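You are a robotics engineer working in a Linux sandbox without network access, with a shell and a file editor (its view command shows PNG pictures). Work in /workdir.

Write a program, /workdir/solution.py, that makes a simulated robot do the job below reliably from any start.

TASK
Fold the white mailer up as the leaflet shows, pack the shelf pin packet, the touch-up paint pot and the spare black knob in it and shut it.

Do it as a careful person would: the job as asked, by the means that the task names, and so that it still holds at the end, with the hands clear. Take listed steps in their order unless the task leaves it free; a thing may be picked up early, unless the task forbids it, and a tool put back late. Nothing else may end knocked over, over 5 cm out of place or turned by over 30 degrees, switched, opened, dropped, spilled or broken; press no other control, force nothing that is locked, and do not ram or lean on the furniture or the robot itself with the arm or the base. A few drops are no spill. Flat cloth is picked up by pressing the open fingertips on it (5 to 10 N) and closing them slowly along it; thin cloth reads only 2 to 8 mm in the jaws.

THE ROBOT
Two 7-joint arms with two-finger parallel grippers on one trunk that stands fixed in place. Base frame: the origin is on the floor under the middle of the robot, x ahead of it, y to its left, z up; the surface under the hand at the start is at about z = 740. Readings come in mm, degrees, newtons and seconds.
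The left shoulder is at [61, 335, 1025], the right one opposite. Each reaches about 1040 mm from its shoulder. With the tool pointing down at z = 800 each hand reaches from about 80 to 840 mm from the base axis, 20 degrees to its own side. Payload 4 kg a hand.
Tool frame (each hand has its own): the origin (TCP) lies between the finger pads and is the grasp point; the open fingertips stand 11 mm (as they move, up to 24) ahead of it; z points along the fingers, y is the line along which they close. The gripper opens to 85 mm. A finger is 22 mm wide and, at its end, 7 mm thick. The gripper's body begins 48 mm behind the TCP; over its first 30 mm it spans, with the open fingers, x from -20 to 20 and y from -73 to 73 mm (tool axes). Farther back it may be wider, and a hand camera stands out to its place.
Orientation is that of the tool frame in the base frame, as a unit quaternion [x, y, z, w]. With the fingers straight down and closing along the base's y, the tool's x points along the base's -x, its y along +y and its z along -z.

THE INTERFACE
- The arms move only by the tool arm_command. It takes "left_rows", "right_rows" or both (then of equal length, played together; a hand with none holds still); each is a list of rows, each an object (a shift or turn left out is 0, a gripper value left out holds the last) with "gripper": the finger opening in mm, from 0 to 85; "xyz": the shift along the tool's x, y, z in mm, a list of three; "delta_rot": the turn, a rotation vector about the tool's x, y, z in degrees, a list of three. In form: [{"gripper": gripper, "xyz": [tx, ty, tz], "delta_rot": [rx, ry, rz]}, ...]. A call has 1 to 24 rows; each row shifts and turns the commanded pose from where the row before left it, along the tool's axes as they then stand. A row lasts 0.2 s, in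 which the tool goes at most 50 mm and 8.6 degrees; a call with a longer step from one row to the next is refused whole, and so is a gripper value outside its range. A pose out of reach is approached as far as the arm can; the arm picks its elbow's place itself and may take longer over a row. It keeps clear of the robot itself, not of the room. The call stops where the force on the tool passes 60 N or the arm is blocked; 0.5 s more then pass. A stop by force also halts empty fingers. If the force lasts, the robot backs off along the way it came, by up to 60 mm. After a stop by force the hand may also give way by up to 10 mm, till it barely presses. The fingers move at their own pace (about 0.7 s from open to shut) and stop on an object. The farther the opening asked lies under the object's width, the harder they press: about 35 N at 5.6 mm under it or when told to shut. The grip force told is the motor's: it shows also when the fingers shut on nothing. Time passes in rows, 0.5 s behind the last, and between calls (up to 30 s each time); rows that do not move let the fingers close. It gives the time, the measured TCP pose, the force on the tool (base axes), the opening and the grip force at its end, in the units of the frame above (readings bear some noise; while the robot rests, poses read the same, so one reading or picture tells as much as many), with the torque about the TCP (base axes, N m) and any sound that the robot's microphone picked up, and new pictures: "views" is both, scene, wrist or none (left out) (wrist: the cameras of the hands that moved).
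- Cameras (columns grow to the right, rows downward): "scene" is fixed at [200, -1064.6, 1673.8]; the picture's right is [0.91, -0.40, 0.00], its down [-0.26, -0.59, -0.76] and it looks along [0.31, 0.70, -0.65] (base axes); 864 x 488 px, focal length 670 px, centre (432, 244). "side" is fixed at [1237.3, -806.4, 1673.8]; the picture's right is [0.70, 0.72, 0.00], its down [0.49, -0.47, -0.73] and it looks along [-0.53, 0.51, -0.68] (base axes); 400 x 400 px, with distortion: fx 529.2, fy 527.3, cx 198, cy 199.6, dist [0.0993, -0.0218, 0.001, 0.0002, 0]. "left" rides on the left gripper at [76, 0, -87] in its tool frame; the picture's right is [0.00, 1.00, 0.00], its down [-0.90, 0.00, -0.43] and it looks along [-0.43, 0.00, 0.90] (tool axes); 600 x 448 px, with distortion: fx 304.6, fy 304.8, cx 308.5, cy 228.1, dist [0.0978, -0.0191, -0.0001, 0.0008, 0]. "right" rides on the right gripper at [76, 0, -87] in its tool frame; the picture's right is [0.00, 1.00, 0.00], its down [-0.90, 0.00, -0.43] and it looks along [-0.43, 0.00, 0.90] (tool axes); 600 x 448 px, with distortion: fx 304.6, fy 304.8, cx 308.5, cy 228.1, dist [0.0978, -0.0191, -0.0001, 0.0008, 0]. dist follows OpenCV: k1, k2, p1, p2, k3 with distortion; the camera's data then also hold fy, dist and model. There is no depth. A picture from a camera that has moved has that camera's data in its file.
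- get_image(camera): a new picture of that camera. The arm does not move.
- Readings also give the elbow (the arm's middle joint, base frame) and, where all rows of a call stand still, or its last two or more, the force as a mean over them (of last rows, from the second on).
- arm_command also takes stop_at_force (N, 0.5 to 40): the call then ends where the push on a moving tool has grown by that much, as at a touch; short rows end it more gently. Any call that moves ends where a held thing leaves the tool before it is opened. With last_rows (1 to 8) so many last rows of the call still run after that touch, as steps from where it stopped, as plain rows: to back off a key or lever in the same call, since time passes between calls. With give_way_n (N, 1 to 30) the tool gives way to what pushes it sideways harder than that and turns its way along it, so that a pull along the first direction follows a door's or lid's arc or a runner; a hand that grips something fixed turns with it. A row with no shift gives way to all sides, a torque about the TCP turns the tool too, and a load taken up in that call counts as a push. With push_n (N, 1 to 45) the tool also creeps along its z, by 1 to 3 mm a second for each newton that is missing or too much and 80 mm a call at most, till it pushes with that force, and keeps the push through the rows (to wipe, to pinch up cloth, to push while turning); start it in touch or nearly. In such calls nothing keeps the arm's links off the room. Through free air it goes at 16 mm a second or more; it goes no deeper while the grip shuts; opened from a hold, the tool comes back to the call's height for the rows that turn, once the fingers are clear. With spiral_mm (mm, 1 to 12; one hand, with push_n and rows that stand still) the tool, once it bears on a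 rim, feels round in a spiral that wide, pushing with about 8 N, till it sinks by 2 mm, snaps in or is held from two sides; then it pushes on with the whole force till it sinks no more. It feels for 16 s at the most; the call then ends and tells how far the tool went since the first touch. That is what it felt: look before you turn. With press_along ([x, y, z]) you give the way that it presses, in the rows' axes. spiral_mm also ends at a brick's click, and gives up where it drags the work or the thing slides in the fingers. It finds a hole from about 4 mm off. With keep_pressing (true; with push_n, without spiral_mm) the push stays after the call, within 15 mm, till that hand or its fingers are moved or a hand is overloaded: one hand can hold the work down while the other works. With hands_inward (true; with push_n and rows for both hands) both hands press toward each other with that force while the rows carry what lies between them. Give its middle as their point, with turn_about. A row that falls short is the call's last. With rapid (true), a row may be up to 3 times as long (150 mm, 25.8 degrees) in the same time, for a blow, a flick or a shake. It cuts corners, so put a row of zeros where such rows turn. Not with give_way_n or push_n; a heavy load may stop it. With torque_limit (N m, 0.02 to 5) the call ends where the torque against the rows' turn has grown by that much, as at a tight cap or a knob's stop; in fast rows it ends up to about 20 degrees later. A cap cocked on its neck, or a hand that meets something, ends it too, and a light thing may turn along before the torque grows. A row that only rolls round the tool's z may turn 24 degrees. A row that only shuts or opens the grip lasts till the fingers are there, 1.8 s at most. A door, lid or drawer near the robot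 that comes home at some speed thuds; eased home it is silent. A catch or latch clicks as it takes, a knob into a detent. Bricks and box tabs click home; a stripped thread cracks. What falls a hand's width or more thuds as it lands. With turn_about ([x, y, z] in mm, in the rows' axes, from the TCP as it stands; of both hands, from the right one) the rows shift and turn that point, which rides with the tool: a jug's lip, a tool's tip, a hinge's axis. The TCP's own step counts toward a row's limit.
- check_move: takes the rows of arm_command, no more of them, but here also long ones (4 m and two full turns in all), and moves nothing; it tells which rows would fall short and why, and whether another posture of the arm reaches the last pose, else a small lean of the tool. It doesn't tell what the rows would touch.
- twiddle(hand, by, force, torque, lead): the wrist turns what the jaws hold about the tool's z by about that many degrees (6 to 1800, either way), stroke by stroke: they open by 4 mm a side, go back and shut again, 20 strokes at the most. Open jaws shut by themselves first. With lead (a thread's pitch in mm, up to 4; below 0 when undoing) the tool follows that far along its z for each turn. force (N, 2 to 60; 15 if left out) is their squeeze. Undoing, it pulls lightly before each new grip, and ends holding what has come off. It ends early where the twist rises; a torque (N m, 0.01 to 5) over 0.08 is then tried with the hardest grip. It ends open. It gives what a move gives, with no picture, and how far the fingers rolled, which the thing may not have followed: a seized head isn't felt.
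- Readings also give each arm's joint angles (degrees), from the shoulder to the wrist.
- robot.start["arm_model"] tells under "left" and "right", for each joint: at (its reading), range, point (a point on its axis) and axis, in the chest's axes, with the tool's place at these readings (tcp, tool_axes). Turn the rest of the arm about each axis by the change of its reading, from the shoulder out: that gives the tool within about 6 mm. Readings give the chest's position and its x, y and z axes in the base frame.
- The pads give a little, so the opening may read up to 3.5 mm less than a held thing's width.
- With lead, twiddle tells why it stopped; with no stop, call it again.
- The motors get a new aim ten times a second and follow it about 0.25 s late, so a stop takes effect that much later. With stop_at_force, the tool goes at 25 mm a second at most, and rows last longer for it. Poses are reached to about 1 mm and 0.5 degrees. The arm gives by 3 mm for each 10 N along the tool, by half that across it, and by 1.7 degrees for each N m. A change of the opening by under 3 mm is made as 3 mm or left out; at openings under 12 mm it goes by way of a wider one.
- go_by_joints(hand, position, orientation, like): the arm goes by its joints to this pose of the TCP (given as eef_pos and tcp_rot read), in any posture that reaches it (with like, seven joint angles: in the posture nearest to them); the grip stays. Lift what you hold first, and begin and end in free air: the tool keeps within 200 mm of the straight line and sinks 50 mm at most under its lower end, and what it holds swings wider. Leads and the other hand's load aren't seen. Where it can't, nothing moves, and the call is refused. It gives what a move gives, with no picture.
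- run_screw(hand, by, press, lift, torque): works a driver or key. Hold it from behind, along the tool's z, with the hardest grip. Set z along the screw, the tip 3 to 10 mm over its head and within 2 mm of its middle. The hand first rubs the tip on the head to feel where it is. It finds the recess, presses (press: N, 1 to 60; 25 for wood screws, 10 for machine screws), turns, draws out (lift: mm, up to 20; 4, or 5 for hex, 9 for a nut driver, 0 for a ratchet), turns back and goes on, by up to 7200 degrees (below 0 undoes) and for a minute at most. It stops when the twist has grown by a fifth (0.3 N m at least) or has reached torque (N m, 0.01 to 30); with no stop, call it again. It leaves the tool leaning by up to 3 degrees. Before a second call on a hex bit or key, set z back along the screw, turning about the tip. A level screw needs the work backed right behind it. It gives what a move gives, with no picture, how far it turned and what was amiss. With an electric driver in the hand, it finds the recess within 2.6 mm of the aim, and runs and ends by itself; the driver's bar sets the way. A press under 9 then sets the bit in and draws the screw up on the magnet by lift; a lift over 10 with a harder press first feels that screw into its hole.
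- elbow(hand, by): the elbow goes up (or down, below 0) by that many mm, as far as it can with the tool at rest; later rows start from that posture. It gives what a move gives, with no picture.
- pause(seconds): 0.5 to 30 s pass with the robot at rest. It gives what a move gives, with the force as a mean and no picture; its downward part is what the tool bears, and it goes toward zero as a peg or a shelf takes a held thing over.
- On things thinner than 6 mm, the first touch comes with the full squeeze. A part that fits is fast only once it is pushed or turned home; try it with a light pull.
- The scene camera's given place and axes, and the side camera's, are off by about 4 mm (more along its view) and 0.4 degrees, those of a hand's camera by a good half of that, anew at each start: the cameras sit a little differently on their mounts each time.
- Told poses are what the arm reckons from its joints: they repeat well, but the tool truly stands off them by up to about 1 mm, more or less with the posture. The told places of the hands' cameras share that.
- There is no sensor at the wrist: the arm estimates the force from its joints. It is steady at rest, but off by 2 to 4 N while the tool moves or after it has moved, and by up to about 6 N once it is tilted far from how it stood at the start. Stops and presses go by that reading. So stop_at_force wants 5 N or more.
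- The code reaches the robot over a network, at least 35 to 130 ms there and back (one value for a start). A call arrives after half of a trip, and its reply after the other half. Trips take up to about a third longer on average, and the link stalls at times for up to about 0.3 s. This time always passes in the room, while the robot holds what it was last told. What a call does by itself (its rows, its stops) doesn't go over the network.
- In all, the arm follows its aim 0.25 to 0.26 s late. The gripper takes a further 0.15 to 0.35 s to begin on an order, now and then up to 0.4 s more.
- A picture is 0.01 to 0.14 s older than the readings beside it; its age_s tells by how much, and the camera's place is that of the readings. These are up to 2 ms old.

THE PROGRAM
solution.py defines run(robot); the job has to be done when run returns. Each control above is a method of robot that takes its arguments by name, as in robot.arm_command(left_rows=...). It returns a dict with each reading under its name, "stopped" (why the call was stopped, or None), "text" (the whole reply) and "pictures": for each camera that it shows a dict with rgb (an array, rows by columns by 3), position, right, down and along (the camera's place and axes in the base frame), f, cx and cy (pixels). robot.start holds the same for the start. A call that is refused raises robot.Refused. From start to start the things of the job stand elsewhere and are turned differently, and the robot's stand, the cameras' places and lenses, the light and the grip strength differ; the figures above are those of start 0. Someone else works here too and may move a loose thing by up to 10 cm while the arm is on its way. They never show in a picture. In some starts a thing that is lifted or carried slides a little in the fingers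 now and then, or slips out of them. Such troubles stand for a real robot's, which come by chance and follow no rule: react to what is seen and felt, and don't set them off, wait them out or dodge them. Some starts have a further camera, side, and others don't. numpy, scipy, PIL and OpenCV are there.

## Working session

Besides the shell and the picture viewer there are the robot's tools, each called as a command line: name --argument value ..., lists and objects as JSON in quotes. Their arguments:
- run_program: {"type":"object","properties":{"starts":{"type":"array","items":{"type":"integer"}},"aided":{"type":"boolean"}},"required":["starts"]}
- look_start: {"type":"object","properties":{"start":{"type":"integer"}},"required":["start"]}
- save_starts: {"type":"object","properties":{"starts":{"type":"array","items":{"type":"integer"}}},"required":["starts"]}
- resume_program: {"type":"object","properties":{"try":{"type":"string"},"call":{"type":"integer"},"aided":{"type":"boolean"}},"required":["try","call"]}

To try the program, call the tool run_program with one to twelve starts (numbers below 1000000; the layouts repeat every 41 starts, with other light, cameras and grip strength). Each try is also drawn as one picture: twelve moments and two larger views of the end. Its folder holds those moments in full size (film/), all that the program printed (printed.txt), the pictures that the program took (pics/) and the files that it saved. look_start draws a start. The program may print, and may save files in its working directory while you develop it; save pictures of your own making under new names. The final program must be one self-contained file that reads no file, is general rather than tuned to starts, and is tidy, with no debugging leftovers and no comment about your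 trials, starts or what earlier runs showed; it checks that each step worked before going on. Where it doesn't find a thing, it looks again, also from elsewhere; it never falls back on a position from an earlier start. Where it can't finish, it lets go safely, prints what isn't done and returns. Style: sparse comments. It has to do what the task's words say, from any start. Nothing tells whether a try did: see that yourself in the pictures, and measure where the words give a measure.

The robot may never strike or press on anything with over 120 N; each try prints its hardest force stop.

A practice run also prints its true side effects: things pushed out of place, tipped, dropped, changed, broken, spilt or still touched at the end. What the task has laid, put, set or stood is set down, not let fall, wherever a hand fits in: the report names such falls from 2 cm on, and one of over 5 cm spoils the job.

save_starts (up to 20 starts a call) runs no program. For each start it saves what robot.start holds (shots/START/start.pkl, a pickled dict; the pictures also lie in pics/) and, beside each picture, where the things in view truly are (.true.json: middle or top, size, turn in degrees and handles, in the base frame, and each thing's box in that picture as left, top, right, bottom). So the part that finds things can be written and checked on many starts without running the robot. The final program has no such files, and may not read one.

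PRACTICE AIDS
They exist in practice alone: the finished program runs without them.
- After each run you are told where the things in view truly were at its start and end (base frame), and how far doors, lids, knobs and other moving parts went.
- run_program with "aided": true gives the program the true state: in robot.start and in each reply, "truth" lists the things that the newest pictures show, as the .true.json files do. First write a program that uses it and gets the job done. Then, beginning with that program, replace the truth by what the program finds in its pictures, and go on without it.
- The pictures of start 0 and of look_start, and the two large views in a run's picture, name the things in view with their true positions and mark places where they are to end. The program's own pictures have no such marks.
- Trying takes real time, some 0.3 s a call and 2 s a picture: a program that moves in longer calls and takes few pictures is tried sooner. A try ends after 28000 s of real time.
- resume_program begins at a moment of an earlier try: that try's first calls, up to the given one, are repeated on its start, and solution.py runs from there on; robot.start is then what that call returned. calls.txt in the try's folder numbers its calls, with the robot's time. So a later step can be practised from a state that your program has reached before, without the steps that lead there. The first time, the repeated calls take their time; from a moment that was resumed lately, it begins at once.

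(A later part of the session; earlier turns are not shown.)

```bash
cd /workdir && cat src/a_geom.py src/b_arms.py src/k_job.py src/l_run.py
```

```text
import math
import re
from contextlib import suppress
from functools import partial

import cv2
import numpy as np
from scipy import ndimage, optimize
from scipy.spatial.transform import Rotation

HANDS = ('left', 'right')
EX, EY, UP = np.eye(3)
TABLE = 740


class Failed(Exception):
    pass


class OutOfReach(Failed):
    pass


def vec(*a):
    return np.array(a, float)


def sind(a):
    return np.sin(np.radians(a))


def cosd(a):
    return np.cos(np.radians(a))


def wrap(a):
    return (a + 180) % 360 - 180


def turn(axis, degrees):
    return Rotation.from_rotvec(np.radians(degrees) * np.asarray(axis, float)).as_matrix()


def heading(a):
    return vec(cosd(a), sind(a), 0)


def bearing_of(way):
    return math.degrees(math.atan2(way[1], way[0]))


def aim(camera, toward=0, lean=0):
    """Hand attitude: the bearing of its camera, and a lean of its body toward a bearing."""
    return vec(camera, -lean * sind(toward), lean * cosd(toward))


def matrix(att):
    upright = np.column_stack([heading(att[0]), heading(att[0] - 90), -UP])
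    return turn([att[1], att[2], 0], 1) @ upright


def attitude(R):
    axis = np.cross(UP, -R[:, 2])
    size = np.linalg.norm(axis)
    tilt = axis / max(size, 1e-9) * math.degrees(math.atan2(size, -R[2, 2]))
    x = turn(tilt, -1) @ R[:, 0]
    return vec(bearing_of(x), tilt[0], tilt[1])


def turned(att, *turns):
    R = matrix(att)
    for axis, degrees in turns:
        R = turn(axis, degrees) @ R
    return attitude(R)


TCP = vec(0, 0, 0)
TIP = vec(0, 0, 24)


class Spot:
    """A point of the hand (tool frame) at a place, with an attitude and an opening."""

    def __init__(self, at, att, point=TIP, grip=None):
        self.at, self.att = np.asarray(at, float), np.asarray(att, float)
        self.point, self.grip = np.asarray(point, float), grip

    def moved(self, by, grip=None):
        return Spot(self.at + by, self.att, self.point, self.grip if grip is None else grip)

    def place_of(self, point):
        return self.at + (point - self.point) @ matrix(self.att).T


class Frame:
    """An upright frame on the table."""

    def __init__(self, x, y, z, yaw):
        self.origin, self.yaw = vec(x, y, z), yaw
        self.axes = turn(UP, yaw)

    def out(self, p):
        return np.asarray(p, float) @ self.axes.T + self.origin

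    def into(self, p):
        return (np.asarray(p, float) - self.origin) @ self.axes

    def spot(self, at, att, point=TIP, grip=None):
        tilt = self.axes[:2, :2] @ att[1:]
        return Spot(self.out(at), vec(att[0] + self.yaw, *tilt), point, grip)


SIDE = {'left': 1, 'right': -1}
OTHER = {'left': 'right', 'right': 'left'}
SHOULDER = {hand: vec(61, 335 * side, 1025) for hand, side in SIDE.items()}
REACH = 700
SHUT = 4


def sole(att):
    """How far the lowest corner of the shut fingertips lies under their middle."""
    R = matrix(att)
    return 11 * abs(R[2, 0]) + 9.5 * abs(R[2, 1])


def fingertip(opening):
    """How far the fingertips stand ahead of the TCP."""
    return math.sqrt(57.5 ** 2 - (opening / 2 - 5.7) ** 2) - 33


def stretch(hand, spot):
    """From the shoulder to the wrist."""
    return spot.at + matrix(spot.att) @ (vec(0, 0, -310) - spot.point) - SHOULDER[hand]


def reachable(hand, spot):
    """A spot in free air, drawn toward the shoulder as far as the arm needs."""
    arm = stretch(hand, spot)
    excess = 1 - math.sqrt(max(REACH ** 2 - arm[2] ** 2, 0)) / max(np.hypot(*arm[:2]), 1)
    return spot.moved(-max(excess, 0) * vec(*arm[:2], 0))


def unwound(hand, att):
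    """The same attitude with its roll inside the range of that wrist."""
    least = 135 * SIDE[hand]
    return vec((att[0] - least) % 360 + least, att[1], att[2])


class Arms:
    """Turns spots into rows and keeps track of what each hand was told."""

    def __init__(self, robot):
        self.robot, self.now, self.clicks = robot, robot.start, 0
        self.pos, self.att = {}, {}
        for hand in HANDS:
            self.adopt(hand)

    def measured(self, hand):
        return np.array(self.now[hand + '_eef_pos']), Rotation.from_quat(self.now[hand + '_tcp_rot']).as_matrix()

    def adopt(self, hand):
        self.pos[hand], R = self.measured(hand)
        self.att[hand] = unwound(hand, attitude(R))

    def told(self, hand, point=TIP):
        return self.pos[hand] + matrix(self.att[hand]) @ point

    def where(self, hand, point=TIP):
        p, R = self.measured(hand)
        return p + R @ point

    def force(self, hand):
        return np.array(self.now[hand + '_force'])

    def width(self, hand):
        return self.now[hand + '_gripper_width']

    def twisted(self, hand):
        """Passing near a straight wrist or an upright shoulder can leave the arm wound half round."""
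        return max(abs(angle) for angle in self.now[hand + '_joint angles'][0:5:2]) > 115

    def shifted(self, hand, by, grip=None):
        return Spot(self.pos[hand] + by, self.att[hand], TCP, grip)

    def path(self, hand, spots, step, swing):
        p, att, poses = self.pos[hand], self.att[hand], []
        for s in spots:
            a0, a1, p0 = att, unwound(hand, s.att), p + matrix(att) @ s.point
            angle = abs(a1[0] - a0[0]) + np.linalg.norm(a1[1:] - a0[1:])
            way = np.linalg.norm(s.at - p0) + np.radians(angle) * np.linalg.norm(s.point)
            n = max(1, math.ceil(way / step - 1e-6), math.ceil(angle / swing - 1e-6))
            for t in np.arange(1, n + 1) / n:
                att = a0 + t * (a1 - a0)
                p = p0 + t * (s.at - p0) - matrix(att) @ s.point
                poses.append((p, att, s.grip))
        return poses

    def rows(self, hand, poses):
        p, R, rows = self.pos[hand], matrix(self.att[hand]), []
        for q, att, grip in poses:
            Q = matrix(att)
            rows.append({'xyz': (R.T @ (q - p)).tolist(),
                         'delta_rot': np.degrees(Rotation.from_matrix(R.T @ Q).as_rotvec()).tolist()})
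            if grip is not None:
                rows[-1]['gripper'] = float(grip)
            p, R = q, Q
        return rows

    def move(self, ways, step=40, swing=8, carrying=False, **options):
        """ways: spots by hand. Returns True where a touch that was asked for ended the move."""
        paths = {h: self.path(h, spots, step, swing) for h, spots in ways.items()}
        for _ in range(30):
            if not any(paths.values()):
                return False
            n = min(24, max(map(len, paths.values())))
            parts = {h: (p + p[-1:] * n)[:n] for h, p in paths.items() if p}
            before = {h: (self.pos[h], self.att[h], None) for h in HANDS}
            self.note(self.robot.arm_command(**{h + '_rows': self.rows(h, p) for h, p in parts.items()}, **options))
            text = self.now['text']
            if self.now['stopped']:
                for h in HANDS:
                    self.adopt(h)
                row = re.search(r'stopped in row (\d+).*left the tool', text)
                if not row and 'stop_at_force' in options:
                    return True
                if not row or carrying:
                    raise Failed(self.now['stopped'])
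                # Card that was only being pushed counted as held: go on, with the other hand's press restored.
                for h in HANDS:
                    rest = paths[h][min(int(row[1]), len(paths[h])) - 1:] if paths.get(h) else [before[h]]
                    paths[h] = self.rejoin(h, rest)
                continue
            for h, part in parts.items():
                self.pos[h], self.att[h] = part[-1][:2]
                paths[h] = paths[h][n:]
                if f'{h} hand out of reach' in text:
                    self.adopt(h)
                    if np.linalg.norm(self.pos[h] - part[-1][0]) > 15:
                        raise OutOfReach(f'out of reach of the {h} hand')
                    paths[h] = paths[h] and self.rejoin(h, paths[h])
        raise Failed('a move did not end')

    def rejoin(self, hand, poses):
        p, att, grip = poses[0]
        return self.path(hand, [Spot(p, att, TCP, grip)], 6, 4) + poses[1:]

    def note(self, reply):
        self.now = reply
        self.clicks += sum(sounds.count('click') for sounds in re.findall(r'heard: (.*)', reply['text']))

    def wait(self, seconds):
        self.note(self.robot.pause(seconds=seconds))

    def press(self, hand, force):
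        self.note(self.robot.arm_command(**{hand + '_rows': [{'xyz': [0, 0, 0]}] * 8}, push_n=force))
        self.back_off(hand)

    def back_off(self, *hands):
        """After a press by force the aim lies at an unknown depth, so the hands rise and are read anew."""
        self.move({hand: [self.shifted(hand, 36 * UP)] for hand in hands}, step=6)
        for hand in hands:
            self.adopt(hand)


class Job(Shut):
    def __init__(self, robot):
        super().__init__(robot)
        self.troubles = Failed, robot.Refused

    def retreat(self):
        """Puts back what is carried, lets go of the card and takes both hands away."""
        for hand in HANDS:
            self.arms.adopt(hand)
        if self.load and self.arms.width('left') > 15:
            _, place, bearing = self.load
            self.lift('left', 30)
            self.set_down(place, bearing, 76)
        self.load = None
        for hand in HANDS:
            if self.arms.told(hand)[2] < TABLE + 240:
                self.go(hand, self.arms.shifted(hand, 0, min(self.arms.width(hand) + 14, 85)))
                self.go(hand, reachable(hand, self.arms.shifted(hand, -90 * matrix(self.arms.att[hand])[:, 2])), step=15)

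    def stands(self, hand, panel, least, **where):
        self.inspect(hand, [panel], **where)
        return self.folds[panel] >= least

    def is_locked(self, hand):
        side = SIDE[hand]
        wall = [(part, side) for part in SIDE_WALL]
        self.inspect(hand, wall)
        angle = self.folds[wall[0]]
        self.folds.update(dict.fromkeys(wall, 90 if angle > 72 else 52 if angle > 22 else 0))
        if angle <= 72:
            self.tabs[side] = 0
        return self.tabs[side] >= 2

    def is_turned(self):
        self.look_inside()
        return abs(wrap(self.box.yaw - 180)) < 15

    def is_packed(self, name):
        changed = self.look_inside()
        if changed.sum() > 0.45 * math.pi * RADIUS[name] ** 2:
            self.taken = self.taken | changed
            self.packed.add(name)
        return name in self.packed

    def is_shut(self):
        look = partial(self.stands, 'right', 'lid', 86, also=[(0, 150, 330)])
        if look():
            return True
        self.folds['tuck'] = min(self.folds['tuck'], 48)
        return look()

    def steps(self):
        """What is to be done, the action, and its check."""
        yield 'raise the front wall', self.front_wall, partial(self.stands, 'right', 'front', 68, y=70, also=[(0, -60, 400)])
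        yield 'raise the back wall', self.back_wall, partial(self.stands, 'left', 'back', 75)
        for hand in ('right', 'left'):
            yield f'lock the side wall on the {hand}', partial(self.side, hand), partial(self.is_locked, hand)
        for hand in ('left', 'right'):
            yield f'fold the lid wing on the {hand}', partial(self.wing, hand), partial(self.stands, hand, ('wing', SIDE[hand]), 75)
        yield 'turn the box', self.turn_box, self.is_turned
        for name in SOLIDS:
            yield f'pack the {name}', partial(self.stow, name), partial(self.is_packed, name)
        yield 'shut the lid', self.shut, self.is_shut

    def achieve(self, what, action, check):
        for _ in range(5):
            try:
                action()
            except self.troubles as trouble:
                print(f'While trying to {what}: {trouble}')
                self.retreat()
            self.settle(*HANDS)
            if check():
                return
        raise Failed(f'five tries to {what} did not hold')


def run(robot):
    job = Job(robot)
    steps = list(job.steps())
    try:
        job.settle(*HANDS)
        job.survey()
        while steps:
            job.achieve(*steps[0])
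            steps.pop(0)
        print('The mailer is folded, packed and shut.')
    except job.troubles as trouble:
        print(f'Stopped: {trouble}. Not done:', ', '.join(step[0] for step in steps))
        with suppress(*job.troubles):
            job.retreat()
    with suppress(*job.troubles):
        job.settle(*HANDS)
```

```bash
cd /workdir && cat src/i_pack.py src/j_shut.py src/f_route.py; cat ed.py; cat runs/103*/log.txt
```

```text
# How each thing is held: the hand's lean, the height of the hold and its depth on the pads.
HOLDS = {PACKET: (25, 11.5, 5), POT: (12, 20, 8), KNOB: (12, 20, 8)}
# Places in the box that the hand can reach between the lid's wings.
SLOTS = np.array([(1, 24, 3), (-25, -22, 3), (26, -22, 3)])
FLOOR = np.stack([*np.meshgrid(np.arange(-76, 77), np.arange(-50, 51)), np.full((101, 153), 22)], -1)


def hand_points(opening):
    """Points on the outside of the hand (tool frame)."""
    half = opening / 2
    sections = [(0, -11, 11, half + 11), (22, -11, 11, half + 13), (48, -18, 18, half + 32), (89, -20, 20, 75),
                (107, -55, 100, 45), (145, -55, 100, 45), (230, -50, 50, 50)]
    return np.array([(x, y, fingertip(opening) - back) for back, low, high, wide in sections
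                     for x in np.linspace(low, high, 4) for y in np.linspace(-wide, wide, 7)])


class Hold:
    """A way for the left hand to hold a thing."""

    def __init__(self, name, width, lean):
        self.name, self.width, self.lean = name, width, lean
        self.opening = width + 24

    def spot(self, place, bearing, up=0, grip=None):
        _, height, depth = HOLDS[self.name]
        return Spot(place + (height + up) * UP, aim(bearing, bearing, self.lean), vec(0, 0, fingertip(self.width) - depth), grip)


class Pack(Fold):
    load, floor, taken = None, None, np.zeros(FLOOR.shape[:2], bool)

    def turn_box(self):
        """Turns the box by its lid till its front faces the things."""
        near = self.table.near
        wishes = (near + 110, near + 130, 600), (-330, -120, -70), [(patch(-150, 150, -140, 60), 1, 0)]
        frames = self.router().way(self.box, 180, *wishes)

        def at(frame, z=158, grip=None):
            return frame.spot([0, 57.5, z], aim(180), TIP, grip)

        self.travel({'left': self.aside('left')})
        self.travel({'right': at(self.box, 270, 50)})
        self.go('right', at(self.box, 240))
        self.go('right', at(self.box), step=15)
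        self.pinch('right', at(self.box))
        self.box = frames[-1]
        self.go('right', *map(at, frames), step=15, swing=5, carrying=True)
        self.go('right', at(self.box, grip=24))
        self.go('right', at(self.box, 260), step=20)

    def look_inside(self):
        """Returns where the floor of the box has changed since it was last looked at."""
        view = self.inspect('left')
        before, self.floor = self.floor, np.log(view.read(view.rgb, view.project(self.box.out(FLOOR))) + 0.03)
        change = self.floor - (self.floor if before is None else before)
        return ndimage.binary_opening(abs(change - np.median(change, (0, 1))).max(2) > 0.2, iterations=6)

    def free_slot(self):
        return min(SLOTS, key=lambda slot: max(self.taken[np.hypot(*(FLOOR - slot).T[:2]).T < 24].sum(), 200))

    def outside(self):
        return [name for name in SOLIDS if name not in self.packed]

    def seek(self, name):
        """Looks where the thing was last seen, then farther round."""
        places = [self.things[name].origin] if name in self.things else []
        views = []
        for place, height in [(p, 330) for p in places] + [(vec(x, y, TABLE), 450) for y in (120, -120) for x in (500, 720)]:
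            views.append(self.look('left', place, height * UP))
            found = find_things(views[-2:], self.outside(), self.mailer(), self.table)
            self.things.update(found)
            if name in found:
                return
        raise Failed(f'the {name} was not found')

    def room(self, hold, place, bearing):
        """How far the hand keeps from the box, the leaflet and the other things, and from the end of its reach."""
        spot = hold.spot(place, bearing)
        points = spot.place_of(hand_points(hold.opening))
        x, y, z = self.box.into(points).T
        gaps = [np.max([abs(x) - 92, abs(y) - 62, z - np.where(y > -5, 230, 65)], 0), self.table.at(self.table.standing, points)]
        for other in self.outside():
            if other != hold.name and other in self.things:
                gaps.append(np.maximum(np.hypot(*(points - self.things[other].origin).T[:2]) - RADIUS[other], z - 32))
        arm = np.linalg.norm(stretch('left', spot))
        return min(np.min(gaps), REACH + 22 - arm, arm - 270)

    def choose_hold(self, name):
        """The roomiest hold; a thing too far off for the usual lean gets a flatter one."""
        frame = self.things[name]
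        if name == PACKET:
            ways = [(frame.yaw + 90 * k, (36, 52)[k % 2]) for k in range(4)]
        else:
            ways = [(bearing, 2 * RADIUS[name]) for bearing in range(0, 360, 15)]

        def merit(option):
            hold, bearing = option
            roll = unwound('left', aim(bearing))[0]
            return min(self.room(hold, frame.origin, bearing), 20) - 0.01 * abs(roll - 450) - 0.6 * (hold.lean - HOLDS[name][0])

        return max(((Hold(name, width, lean), bearing) for bearing, width in ways for lean in (HOLDS[name][0], 38)), key=merit)

    def hover(self, name):
        """Brings the open hand over the thing, and follows it if it has been moved."""
        for _ in range(4):
            self.seek(name)
            for _ in range(3):
                (hold, bearing), last = self.choose_hold(name), self.things[name]
                self.travel({'left': hold.spot(last.origin, bearing, 70, hold.opening)})
                view = self.view('left')
                frame, quality = match_thing([view], [likeness(view, name, view.cover(self.mailer()))], name, last)
                if quality < 0.55:
                    break
                self.things[name] = frame
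                swing = wrap(4 * (frame.yaw - last.yaw)) / 4
                if np.linalg.norm(frame.origin - last.origin) < 8 and abs(swing) < 10:
                    return hold, bearing + swing
        raise Failed(f'the {name} did not stay in view')

    def pick(self, name):
        hold, bearing = self.hover(name)
        place = self.things[name].origin
        self.go('left', hold.spot(place, bearing, 36))
        if self.go('left', hold.spot(place, bearing), step=5, stop_at_force=14):
            raise Failed(f'the fingers landed on something beside the {name}')
        self.go('left', hold.spot(place, bearing, grip=hold.width - 8))
        if self.arms.width('left') < hold.width - 6.5:
            self.go('left', hold.spot(place, bearing, grip=0))
        if self.arms.width('left') < 15:
            raise Failed(f'the {name} is not between the fingers')
        self.load = hold, place, bearing
        self.go('left', hold.spot(place, bearing, 15), hold.spot(place, bearing, 36), step=8, carrying=True)

    def set_down(self, place, bearing, up):
        """Carries the load at this height to a place, lowers it and lets go."""
        hold, width = self.load[0], self.arms.width('left')
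        self.go('left', hold.spot(place, bearing, up), step=20, swing=6, carrying=True)
        self.go('left', hold.spot(place, bearing, -1), step=5, stop_at_force=10, carrying=True)
        self.load = None
        self.go('left', self.arms.shifted('left', 0, width + 10))
        self.go('left', self.arms.shifted('left', UP * 25), self.arms.shifted('left', UP * 90), step=12)

    def stow(self, name):
        self.pick(name)
        hold, place, bearing = self.load
        if hold.lean != HOLDS[name][0]:
            nearer = [place + (SHOULDER['left'] - place) * (1, 1, 0) * 0.2 + 30 * k * EY for k in (0, -1, 1, -2, 2, -3, 3)]
            place = max(nearer, key=lambda p: min(self.room(hold, p, bearing), 30, self.table.at(self.table.inside, [p])[0] - 20))
            self.things[name] = Frame(*place, 0)
            self.set_down(place, bearing, 36)
            return self.stow(name)
        porch, front = self.box.out([0, -125, 0]), self.box.yaw - 90
        self.go('left', hold.spot(porch, bearing, 36), hold.spot(porch, bearing, 76), hold.spot(porch, front, 76),
                step=20, swing=6, carrying=True)
        self.set_down(self.box.out(self.free_slot()), front, 73)
        self.go('left', hold.spot(porch, front, 130))


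def on_tuck(lid, tuck, along, off=0):
    """Y and Z of a point on the tuck flap, at these folds of lid and flap."""
    return (56.5 - 109.6 * sind(lid) - along * sind(lid + tuck) + off * cosd(lid + tuck),
            60.6 + 109.6 * cosd(lid) + along * cosd(lid + tuck) + off * sind(lid + tuck))


class Shut(Pack):
    def backstop(self):
        """The open right hand pushes the box square and within the left hand's reach, and stays against its back."""
        x, y, _ = self.box.origin
        end = Frame(x, max(-80, 392 - math.sqrt(635 ** 2 - (x - 61) ** 2), y + 10), TABLE, 180)
        start, att, point = Frame(x, y, TABLE, 180), aim(90, 90, 42), vec(-11, 0, fingertip(76))
        self.travel({'right': start.spot([0, 190, 240], att, point, 76), 'left': self.aside('left')})
        self.go('right', start.spot([0, 90, 42], att, point))
        self.go('right', end.spot([0, 58, 42], att, point), step=8)
        self.box = end

    def crease_tuck(self):
        def at(tuck, along=14, grip=None):
            return self.box.spot([0, *on_tuck(0, tuck, along)], aim(180, 270, tuck), TIP, grip)

        self.travel({'left': at(0, 95, 50)})
        self.go('left', at(0), step=10)
        self.pinch('left', at(0))
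        self.go('left', *[at(tuck) for tuck in np.linspace(0, 80, 17)], carrying=True)
        self.folds['tuck'] = 44
        self.arms.wait(7)
        self.go('left', at(62), at(44), carrying=True)
        self.go('left', at(44, grip=30))
        self.go('left', at(44, 90), step=15)

    def tuck_in(self):
        """One finger steers the flap behind the front wall while the other presses the lid down."""
        S, opening, lean = self.box.spot, 43, 15
        att, point = aim(180, 270, lean), vec(0, -opening / 2, fingertip(opening))

        def at(lid, tuck, along, clear=0):
            y, z = on_tuck(lid, tuck, along, 1.5 + max(0, 7.5 * cosd(lid + tuck - lean)) + clear)
            return S([0, y + np.interp(tuck, [50, 110], [0, 8]), z], att, point, opening)

        lid = min(self.folds['lid'], 50)
        self.travel({'left': at(lid, 44, 28, 40)})
        self.folds.update(lid=90, tuck=90)
        stages = [stage for stage in ((4, 58, 28), (14, 68, 29), (28, 76, 30), (42, 86, 31)) if stage[0] > lid]
        self.go('left', *[at(*stage) for stage in [(lid, 44, 28)] + stages], step=6)
        stages = (52, 100, 32), (57, 110, 31), (63, 110, 29), (69, 108, 26), (75, 104, 22)
        self.ease('left', *[at(*stage) for stage in stages], step=4, force=16)
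        self.go('left', S([0, -57, 63], att, point), step=3)
        self.lift('left', 40)
        self.go('left', S([0, -40, 110], aim(180), grip=SHUT))
        self.go('left', S([0, -40, 57], aim(180)), step=5)
        self.arms.wait(3)
        self.lift('left', 100)

    def shut(self):
        self.backstop()
        if self.folds['tuck'] < 25:
            self.crease_tuck()
        self.tuck_in()
        self.go('right', self.arms.shifted('right', -30 * EY), self.arms.shifted('right', vec(0, -90, 90)), step=15)


def patch(x0, x1, y0, y1):
    return np.array([(x, y, 0) for x in (x0, x1) for y in (y0, y1)], float)


class Router:
    """Finds ways for the mailer over the table that keep it off the things, the leaflet and the cloth."""

    def __init__(self, table, things, folds):
        self.table = table
        self.solid = np.clip(20 - table.standing, 0, 30)
        for name, frame in things.items():
            self.solid += np.clip(RADIUS[name] + 16 - np.linalg.norm(table.cells - frame.origin, axis=2), 0, None)
        self.cloth = np.clip(-table.cloth, 0, None) * 0.02
        self.void = np.clip(25 - table.inside, 0, 40) * 0.3
        self.shape = [slab for slab in slabs(Frame(0, 0, 0, 0), folds) if slab[:, 2].min() < 35]

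    def load(self, field, shapes, yaw):
        """For each place of the mailer, how much of the field these shapes cover."""
        half = 90
        kernel = np.zeros((2 * half + 1,) * 2, np.float32)
        for corners in shapes:
            cells = (corners @ turn(UP, yaw).T)[:, 1::-1] / self.table.cell + half
            cv2.fillConvexPoly(kernel, cv2.convexHull(np.round(cells).astype(np.int32)), 1)
        return cv2.filter2D(field.astype(np.float32), -1, kernel, borderType=cv2.BORDER_REPLICATE)

    def passing(self, yaw):
        return self.load(self.solid + self.cloth, self.shape, yaw) + self.load(self.void, [PANELS['base'][3]], yaw)

    def ending(self, yaw, xs, ys, zones):
        """xs and ys: least, best and most. zones: patches the hands need, with weights for things and cloth."""
        cells = self.table.cells
        arm = np.linalg.norm((cells + 85 * EY - SHOULDER['left'])[..., :2], axis=2)
        cost = 2 * self.passing(yaw) + 0.5 * np.clip(arm - (REACH - 20), 0, None) ** 2
        for values, (least, best, most) in zip(np.moveaxis(cells, -1, 0), (xs, ys)):
            cost += 0.002 * (values - best) ** 2 + 0.5 * (values - np.clip(values, least, most)) ** 2
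        for zone, solid, cloth in zones:
            cost += self.load(solid * self.solid + cloth * np.clip(8 - self.table.cloth, 0, 20), [zone], yaw)
        return cost

    def gain(self, start, yaw, *wishes):
        """How much better the best place is than the present one."""
        return self.table.at(self.ending(start.yaw, *wishes), start.origin[None])[0] - self.ending(yaw, *wishes).min()

    def way(self, start, yaw, *wishes):
        swing, best = wrap(yaw - start.yaw), (np.inf, None)
        stride = 0.015 * (np.arange(-8, 9) * self.table.cell) ** 2
        ending = self.ending(yaw, *wishes)
        for swing in [swing] + [swing - 360 * np.sign(swing)] * bool(abs(swing) > 110):
            yaws = start.yaw + swing * np.r_[[0] * 4, np.linspace(0, 1, math.ceil(abs(swing) / 10) + 1), [1] * 4]
            ahead = [ending]
            for a in yaws[-2::-1]:
                least = ndimage.grey_erosion(ahead[0], structure=-stride[:, None])
                ahead.insert(0, ndimage.grey_erosion(least, structure=-stride[None]) + 0.5 * self.passing(a))
            place, frames = start.origin, []
            for a, costs in zip(yaws, ahead):
                costs = costs + 0.015 * np.sum((self.table.cells - place) ** 2, 2)
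                last, place = place, self.table.cells[np.unravel_index(costs.argmin(), costs.shape)]
                steps = 1 + int(np.linalg.norm(place - last) / 30)
                frames += [Frame(*between, a) for between in np.linspace(last, place, steps + 1)[1:]]
            total = self.table.at(ahead[0], start.origin[None])[0] + abs(swing)
            if total < best[0]:
                best = (total, frames)
        return best[1]
def sub(f,a,b):
    f='/workdir/'+f; s=open(f).read(); assert s.count(a)==1,(f,a,s.count(a)); open(f,'w').write(s.replace(a,b))
def cut(f,a,b,new):
    f='/workdir/'+f; s=open(f).read(); i=s.index(a); j=s.index(b,i) if b else len(s); open(f,'w').write(s[:i]+new+s[j:])
import glob
F={x.split('/')[-1][0]:'src/'+x.split('/')[-1] for x in glob.glob('/workdir/src/?_*.py')}
 T#93 raise_ 137 box [ 0 -1  2] 0  back=0 lid=0 tuck=0 front=78 e++=0
 T#96 raise_ 137 l[ 19.3 -14.6 111.1] F[ 0 -1  1] w4.0 r[ 19.2 291.3 121.2] F[ 1 -1  1] w40.0 box [ 0 -1  2] 0  back=0 lid=0 tuck=0 front=78 e++=0
 T#98 raise_ 138 l[ 19.8 -14.4  31.3] F[-3  1  1] w4.0 box [ 0 -1  2] 0  back=0 lid=0 tuck=0 front=78 e++=0
 T#100 raise_ 138 l[ 19.7 -14.6  12.3] F[-2  1  3] w4.0 box [ 0 -1  2] 0  back=0 lid=0 tuck=0 front=78 e++=0
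 T#102 raise_ 138 l[ 20.3 -14.6   6.9] F[1 0 7] w3.5 box [ 0 -1  1] 0  back=0 lid=0 tuck=0 front=78 e++=0
 T#104 raise_ 138 l[ 20.6 -13.3   4.5] F[ 3  0 10] w4.0 box [-3  0  1] 0  back=0 lid=0 tuck=0 front=78 e++=0
 T#106 raise_ 138 l[ 20.5 -13.    3.8] F[ 5 -1 16] w4.8 box [-3  0  1] 0  back=0 lid=0 tuck=0 front=78 e++=0
 T#108 raise_ 138 l[ 20.6 -12.9   3.7] F[ 7 -3 23] w5.6 box [-3  0  1] 0  back=0 lid=0 tuck=0 front=78 e++=0
 T#110 raise_ 138 l[ 20.8 -12.9   3.4] F[ 9 -4 28] w6.7 box [-3  0  1] 0  back=0 lid=0 tuck=0 front=78 e++=0
 T#112 raise_ 139 r[ 21.3 302.4  11.4] F[-1 -1  2] w40.0 box [-3  0  1] 0  back=0 lid=-0 tuck=0 front=78 e++=0
 T#115 raise_ 139 r[ 18.9 272.8  10.6] F[ 0 -1 -1] w40.0 box [-4  0  1] 0  back=5 lid=4 tuck=1 front=78 e++=0
 T#117 raise_ 139 r[ 19.6 256.9  22.6] F[1 0 0] w0.0 box [-4  0  1] 0  back=8 lid=6 tuck=2 front=78 e++=0
 T#119 raise_ 140 l[ 19.1 -14.7   5.9] F[-1  1  2] w4.0 box [-3 -1  2] 0 1 back=7 lid=5 tuck=2 front=78 e++=0
 T#121 raise_ 141 l[ 19.6 -15.   20.9] F[0 2 0] w4.0 box [-1 -3  6] 0 4 back=3 lid=3 tuck=2 front=78 e++=0
 T#123 raise_ 142 l[ 19.1 -14.7  51.1] F[-1  1  1] w4.0 box [-1 -3  6] 0 4 back=3 lid=3 tuck=2 front=78 e++=0
 T#126 raise_ 143 l[137.7 -17.9  31. ] F[-1  1  1] w36.0 box [ -1 -13   6] 0 4 back=2 lid=2 tuck=2 front=78 e++=0
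 T#128 raise_ 143 l[138.  -17.9  12.5] F[-2  0  3] w36.0 box [ -1 -13   5] 0 4 back=3 lid=2 tuck=2 front=78 e++=0
 T#130 raise_ 143 l[137.9 -17.5   7.5] F[ 0 -2 11] w36.5 box [ -1 -13   2] 0  back=6 lid=5 tuck=2 front=78 e++=0
 T#132 raise_ 143 l[137.8 -17.2   7.2] F[ 1 -2 21] w37.1 box [ -1 -13   2] 0  back=6 lid=5 tuck=2 front=78 e++=0
 T#134 raise_ 143 l[137.9 -17.2   7.1] F[ 2 -3 26] w37.6 box [ -1 -13   2] 0  back=6 lid=5 tuck=2 front=78 e++=0
 T#137 push_w 104 r[ 20.3 -11.3 165. ] F[ 1 -1  1] w4.0 box [ -2 -18   2] 1  back=102 lid=10 tuck=2 front=78 e++=0
 T#139 push_w 104 r[ 20.3 196.9 124.4] F[ 1 -3  1] w4.0 box [ -2 -18   2] 1  back=45 lid=1 tuck=1 front=78 e++=0
 T#141 raise_ 147 r[ 19.8 262.2 189.5] F[ 1 -2  1] w4.0 box [ -2 -18   2] 1  back=45 lid=1 tuck=1 front=78 e++=0
 T#142 back_w 156 box [ -2 -18   2] 1  back=45 lid=1 tuck=1 front=78 e++=0
 T#145 back_w 156 r[-28.9  40.1 276.5] F[-1 -1  0] w4.0 box [ -2 -18   2] 1  back=45 lid=1 tuck=1 front=78 e++=0
#148 back_wall 510,-21,-178 q0.94 back=45 | err [ 0.7 -2.1  0.5] bw=45 fw=78
 T#149 back_w 158 box [ 1 -2  2] -0  back=45 lid=1 tuck=1 front=78 e++=0
 T#152 back_w 158 r[ 50.3 251.9 122.4] F[ 0 -2  1] w4.0 box [ 1 -2  2] -0  back=45 lid=1 tuck=1 front=78 e++=0
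 T#155 push_w 104 r[51.   0.6 42.5] F[2 0 6] w4.0 box [  3 -19   1] 5  back=136 lid=22 tuck=-4 front=78 e++=-2
 T#157 push_w 104 r[52.5 -2.2 39. ] F[3 1 8] w0.0 box [  3 -19   1] 5  back=140 lid=22 tuck=-4 front=78 e++=-8
 T#159 push_w 104 r[52.5 -3.7 36.8] F[ 5  3 13] w0.0 box [  3 -19   1] 5  back=143 lid=20 tuck=-4 front=77 e++=-12
 T#161 push_w 104 r[52.3 -5.4 34.3] F[ 6  6 19] w0.0 box [  3 -19   1] 5  back=146 lid=15 tuck=-4 front=76 e++=-19
 T#165 push_w 104 r[ 49.5 104.2  62.1] F[ 1 -3  1] w4.0 box [  3 -20   2] 5  back=92 lid=18 tuck=-4 front=73 e++=-16
 T#167 back_w 169 r[ 49.2 195.2 102.4] F[ 1 -2  0] w4.0 box [  3 -20   2] 5  back=92 lid=18 tuck=-4 front=73 e++=-16
 T#170 back_w 170 l[141.   -6.2  10.5] F[0 3 2] w36.0 box [  2 -19   2] 5  back=92 lid=18 tuck=-4 front=73 e++=-16
 T#172 back_w 170 l[140.9  -6.7 130.8] F[ 1 -1  0] w36.0 box [  2 -19   2] 5  back=92 lid=18 tuck=-4 front=73 e++=-16
```

```bash
cd /workdir && cat src/d_mailer.py
```

```text
def whole(*half):
    return list(half) + [(-x, y) for x, y in half[::-1]]


def die_cut():
    """Each panel of the flat mailer: its parent, a point of its crease, the way it points from there, its outline."""
    cut = {'base': (None, (0, 0), (0, 1), whole((88.3, -56.5), (88.3, 56.5))),
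           'front': ('base', (0, -56.5), (0, -1), whole((85, -115), (85, -56.5))),
           'back': ('base', (0, 56.5), (0, 1), whole((85, 56.5), (85, 115))),
           'lid': ('back', (0, 115.6), (0, 1), whole((77, 115), (77, 225.2))),
           'tuck': ('lid', (0, 225.2), (0, 1), whole((73, 225.2), (73, 256), (70, 267), (62, 275), (51, 278)))}
    for side in (1, -1):
        def add(name, parent, crease, *outline):
            cut[name] = (parent, (side * crease, 0), (side, 0), [(side * x, y) for x, y in outline])

        add(('outer', side), 'base', 88.3, (88.3, -57.5), (147.4, -57.5), (147.4, 57.5), (88.3, 57.5))
        add(('top', side), ('outer', side), 147.4, (147.4, -53.5), (154.1, -53.5), (154.1, 53.5), (147.4, 53.5))
        add(('inner', side), ('top', side), 154.1, (154.1, -53), (211, -50.5), (211, 50.5), (154.1, 53))
        add(('wing', side), 'lid', 77, (77, 116), (92, 121), (104, 131), (116, 146), (127, 164), (127, 201), (77, 218))
        for end, wall in ((-1, 'front'), (1, 'back')):
            add(('ear', side, end), wall, 85,
                *[(x, end * y) for x, y in ((85, 59), (137, 59), (137, 97), (112, 111), (85, 112.5))])
    return {name: (parent, vec(*crease, 1.5), np.cross(vec(*way, 0), UP), np.array([(x, y, 1.5) for x, y in outline]))
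            for name, (parent, crease, way, outline) in cut.items()}


PANELS = die_cut()
SIDE_WALL = ('outer', 'top', 'inner')
GLARE = 0.9


def rim(corners, spacing=6):
    """Points along an outline, clear of its corners, with the outline's direction at each."""
    points, ways = [], []
    for a, b in zip(corners, np.roll(corners, -1, 0)):
        length = np.linalg.norm(b - a)
        n = int(length / spacing)
        points += [a + (b - a) * (k + 1) / (n + 1) for k in range(n)]
        ways += [(b - a) / length] * n
    return np.array(points), np.array(ways)


RIMS = {name: rim(panel[3]) for name, panel in PANELS.items()}


def panel_poses(frame, folds):
    poses = {None: (frame.axes, frame.origin)}
    for name, (parent, crease, axis, _) in PANELS.items():
        R, t = poses[parent]
        if folds.get(name):
            bend = turn(axis, folds[name])
            R, t = R @ bend, t + R @ (crease - bend @ crease)
        poses[name] = R, t
    return poses


def slabs(frame, folds):
    poses = panel_poses(frame, folds)
    return [np.vstack([panel[3] + 1.5 * UP, panel[3] - 1.5 * UP]) @ poses[name][0].T + poses[name][1]
            for name, panel in PANELS.items()]


def faces(view, frame, folds):
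    """The side of each panel that is turned to the camera. Only that is white; the cut edges are brown."""
    poses, out = panel_poses(frame, folds), {}
    for name, panel in PANELS.items():
        R, t = poses[name]
        up = 1.5 * UP * np.sign((view.position - t - R @ panel[3][0]) @ R[:, 2])
        out[name] = (panel[3] + up) @ R.T + t, up, R, t
    return out


def shape(view, frame, folds):
    return view.cover([face[0] for face in faces(view, frame, folds).values()])


def silhouette(view, frame, folds):
    """Points of the card that bound its picture: by panel, with their pixels and outward normals."""
    cover, points, pixels, normals = shape(view, frame, folds), {}, [], []
    for name, (_, up, R, t) in faces(view, frame, folds).items():
        middle, ways = RIMS[name]
        centre = view.project((middle + up) @ R.T + t)
        along = view.project((middle + up + ways) @ R.T + t) - centre
        normal = along[:, ::-1] * (1, -1) / np.linalg.norm(along, axis=1, keepdims=True)
        ahead, behind = (view.read(cover, centre + d * normal) for d in (2, -3))
        normal *= np.where(ahead > behind, -1, 1)[:, None]
        outside, inside, beyond = (view.read(cover, centre + d * normal) for d in (2, -3, 5))
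        # An upright outer face is lit by the table, and takes on its colour.
        dim = up[2] < 0 and (R @ up)[2] < 0.7
        keep = (inside > 0.95) & (outside + beyond < 0.05) & (np.linalg.norm(along, axis=1) > 0.25) & (not dim)
        points[name] = (middle + up)[keep]
        pixels.append(centre[keep])
        normals.append(normal[keep])
    return points, np.vstack(pixels), np.vstack(normals)


def fit_mailer(views, frame, folds, loose=(), calibrate=False):
    """Fits the outline to edges in the views. Returns the frame, the folds and the share of the outline met."""
    error = views[0].error
    hands = sorted({view.hand for view in views})
    prior = [vec(*frame.origin[:2], frame.yaw), [folds[name] for name in loose], np.full(len(hands), GLARE)]
    spread = [(50, 50, 20), [4] * len(loose), [0.3] * len(hands)]
    if calibrate:
        prior.append(np.zeros(6 * len(hands)))
        spread.append((1.5, 1.5, 2, 0.2, 0.2, 0.2) * len(hands))
    cuts, prior, spread = np.cumsum([len(p) for p in prior[:3]]), np.concatenate(prior), np.concatenate(spread)

    def unpack(p):
        place, angles, glare, errors = np.split(p, cuts)
        errors = dict(zip(hands, errors.reshape(-1, 6))) if calibrate else error
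        angles = {**folds, **dict(zip(loose, angles))}
        return Frame(*place[:2], TABLE, place[2]), angles, dict(zip(hands, glare)), errors

    def misses(p, marks):
        place, angles, glare, errors = unpack(p)
        poses, out = panel_poses(place, angles), []
        for view, points, pixels, normals, good in marks:
            world = np.vstack([q @ poses[name][0].T + poses[name][1] for name, q in points.items()])
            out.append((((view.project(world, errors[view.hand]) - pixels) * normals).sum(1) + glare[view.hand])[good])
        return np.concatenate(out)

    def softened(p, marks, scale):
        miss = misses(p, marks)
        return np.concatenate([np.sign(miss) * scale * np.sqrt(np.log1p((miss / scale) ** 2)), (p - prior) / spread])

    p = prior
    for reach in (9, 6, 4, 3):
        place, angles, _, errors = unpack(p)
        error.update(errors)
        marks, total = [], 0
        for view in views:
            points, pixels, normals = silhouette(view, place, angles)
            if len(pixels):
                shift, fall = view.edges(pixels, normals, reach)
                plain = view.read(view.plain, pixels + 5 * normals) > 0.99
                marks.append((view, points, pixels + shift[:, None] * normals, normals, plain & (fall > 0.15)))
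                total += np.count_nonzero(plain)
        if sum(mark[4].sum() for mark in marks) < 25:
            return frame, folds, 0
        p = optimize.least_squares(softened, p, x_scale=np.minimum(spread, 2), args=(marks, reach / 4), max_nfev=10).x
    place, angles, _, errors = unpack(p)
    error.update(errors)
    return place, angles, np.count_nonzero(abs(misses(p, marks)) < 2) / total


def search_mailer(views, folds, around, radius, yaws):
    """The frame near a place where the low parts of the mailer match the views best."""
    cell, half = 4, 110
    steps = np.arange(-half - radius // cell, half + radius // cell + 1) * cell
    x, y = np.meshgrid(steps, steps)
    table = np.stack([x, y, 0 * x], -1) + around
    maps = [view.read(view.card, view.project(table)) for view in views]
    best = (-np.inf, None)
    for yaw in yaws:
        solids, score = slabs(Frame(*around, yaw), folds), 0
        for view, seen in zip(views, maps):
            low, high = np.zeros((2, 2 * half + 1, 2 * half + 1), np.uint8)
            for corners in solids:
                rays = corners - view.position
                cast = view.position + rays * ((around[2] - view.position[2]) / rays[:, 2:]) - around
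                outline = cv2.convexHull(np.round(cast[:, :2] / cell + half).astype(np.int32))
                cv2.fillConvexPoly(low if corners[:, 2].max() < TABLE + 80 else high, outline, 1)
            ring = cv2.dilate(low, np.ones((9, 9), np.uint8)) * (1 - low) * (1 - cv2.dilate(high, np.ones((7, 7), np.uint8)))
            weights = low / low.sum() - ring / max(ring.sum(), 1)
            score = score + cv2.matchTemplate(seen, weights.astype(np.float32), cv2.TM_CCORR)
        _, top, _, (i, j) = cv2.minMaxLoc(score)
        if top > best[0]:
            best = (top, Frame(*table[j + half, i + half], yaw))
    return best[1]


def gauge(views, frame, folds, names, angles):
    """The folds with these panels at the angle that matches the views best; where that cannot be seen, unchanged."""
    def score(trial):
        change = abs(trial[names[0]] - folds[names[0]])
        return sum((view.card * shape(view, frame, trial)).sum() for view in views) - 2 * change

    return max([folds] + [{**folds, **dict.fromkeys(names, angle)} for angle in angles], key=score)


def locate_mailer(views, frame, folds, doubtful, radius, swing):
    """The mailer's frame near the one given, its folds, and the share of its outline that the views bear out."""
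    locked = [side for side in (1, -1) if folds['inner', side] == 90]
    fixed = [('ear', side, end) for side in locked for end in (1, -1)] + ['front', 'back'] * (len(locked) == 2)
    lean = [] if folds['back'] < 45 else ['lid'] if locked else ['back']
    loose = [name for name in folds if name in lean or folds[name] and name not in fixed and name[0] not in SIDE_WALL]

    def refine(place):
        seen = folds
        for name in lean:
            seen = gauge(views, place, seen, [name], folds[name] + np.arange(-15, 16, 3))
        for names in doubtful:
            seen = gauge(views, place, seen, names, range(-20 if names[0][0] == 'ear' else 0, 91, 5))
        return fit_mailer(views, place, seen, loose)

    fits, seen = [refine(frame)], folds
    for _ in range(3):
        last = frame
        fits.append(refine(search_mailer(views, seen, frame.origin, radius, frame.yaw + np.arange(-swing, swing + 1, 4))))
        (frame, seen, _), radius, swing = fits[-1], 24, 8
        if np.linalg.norm(frame.origin - last.origin) < 5:
            break
    return max(fits, key=lambda fit: fit[2])
```

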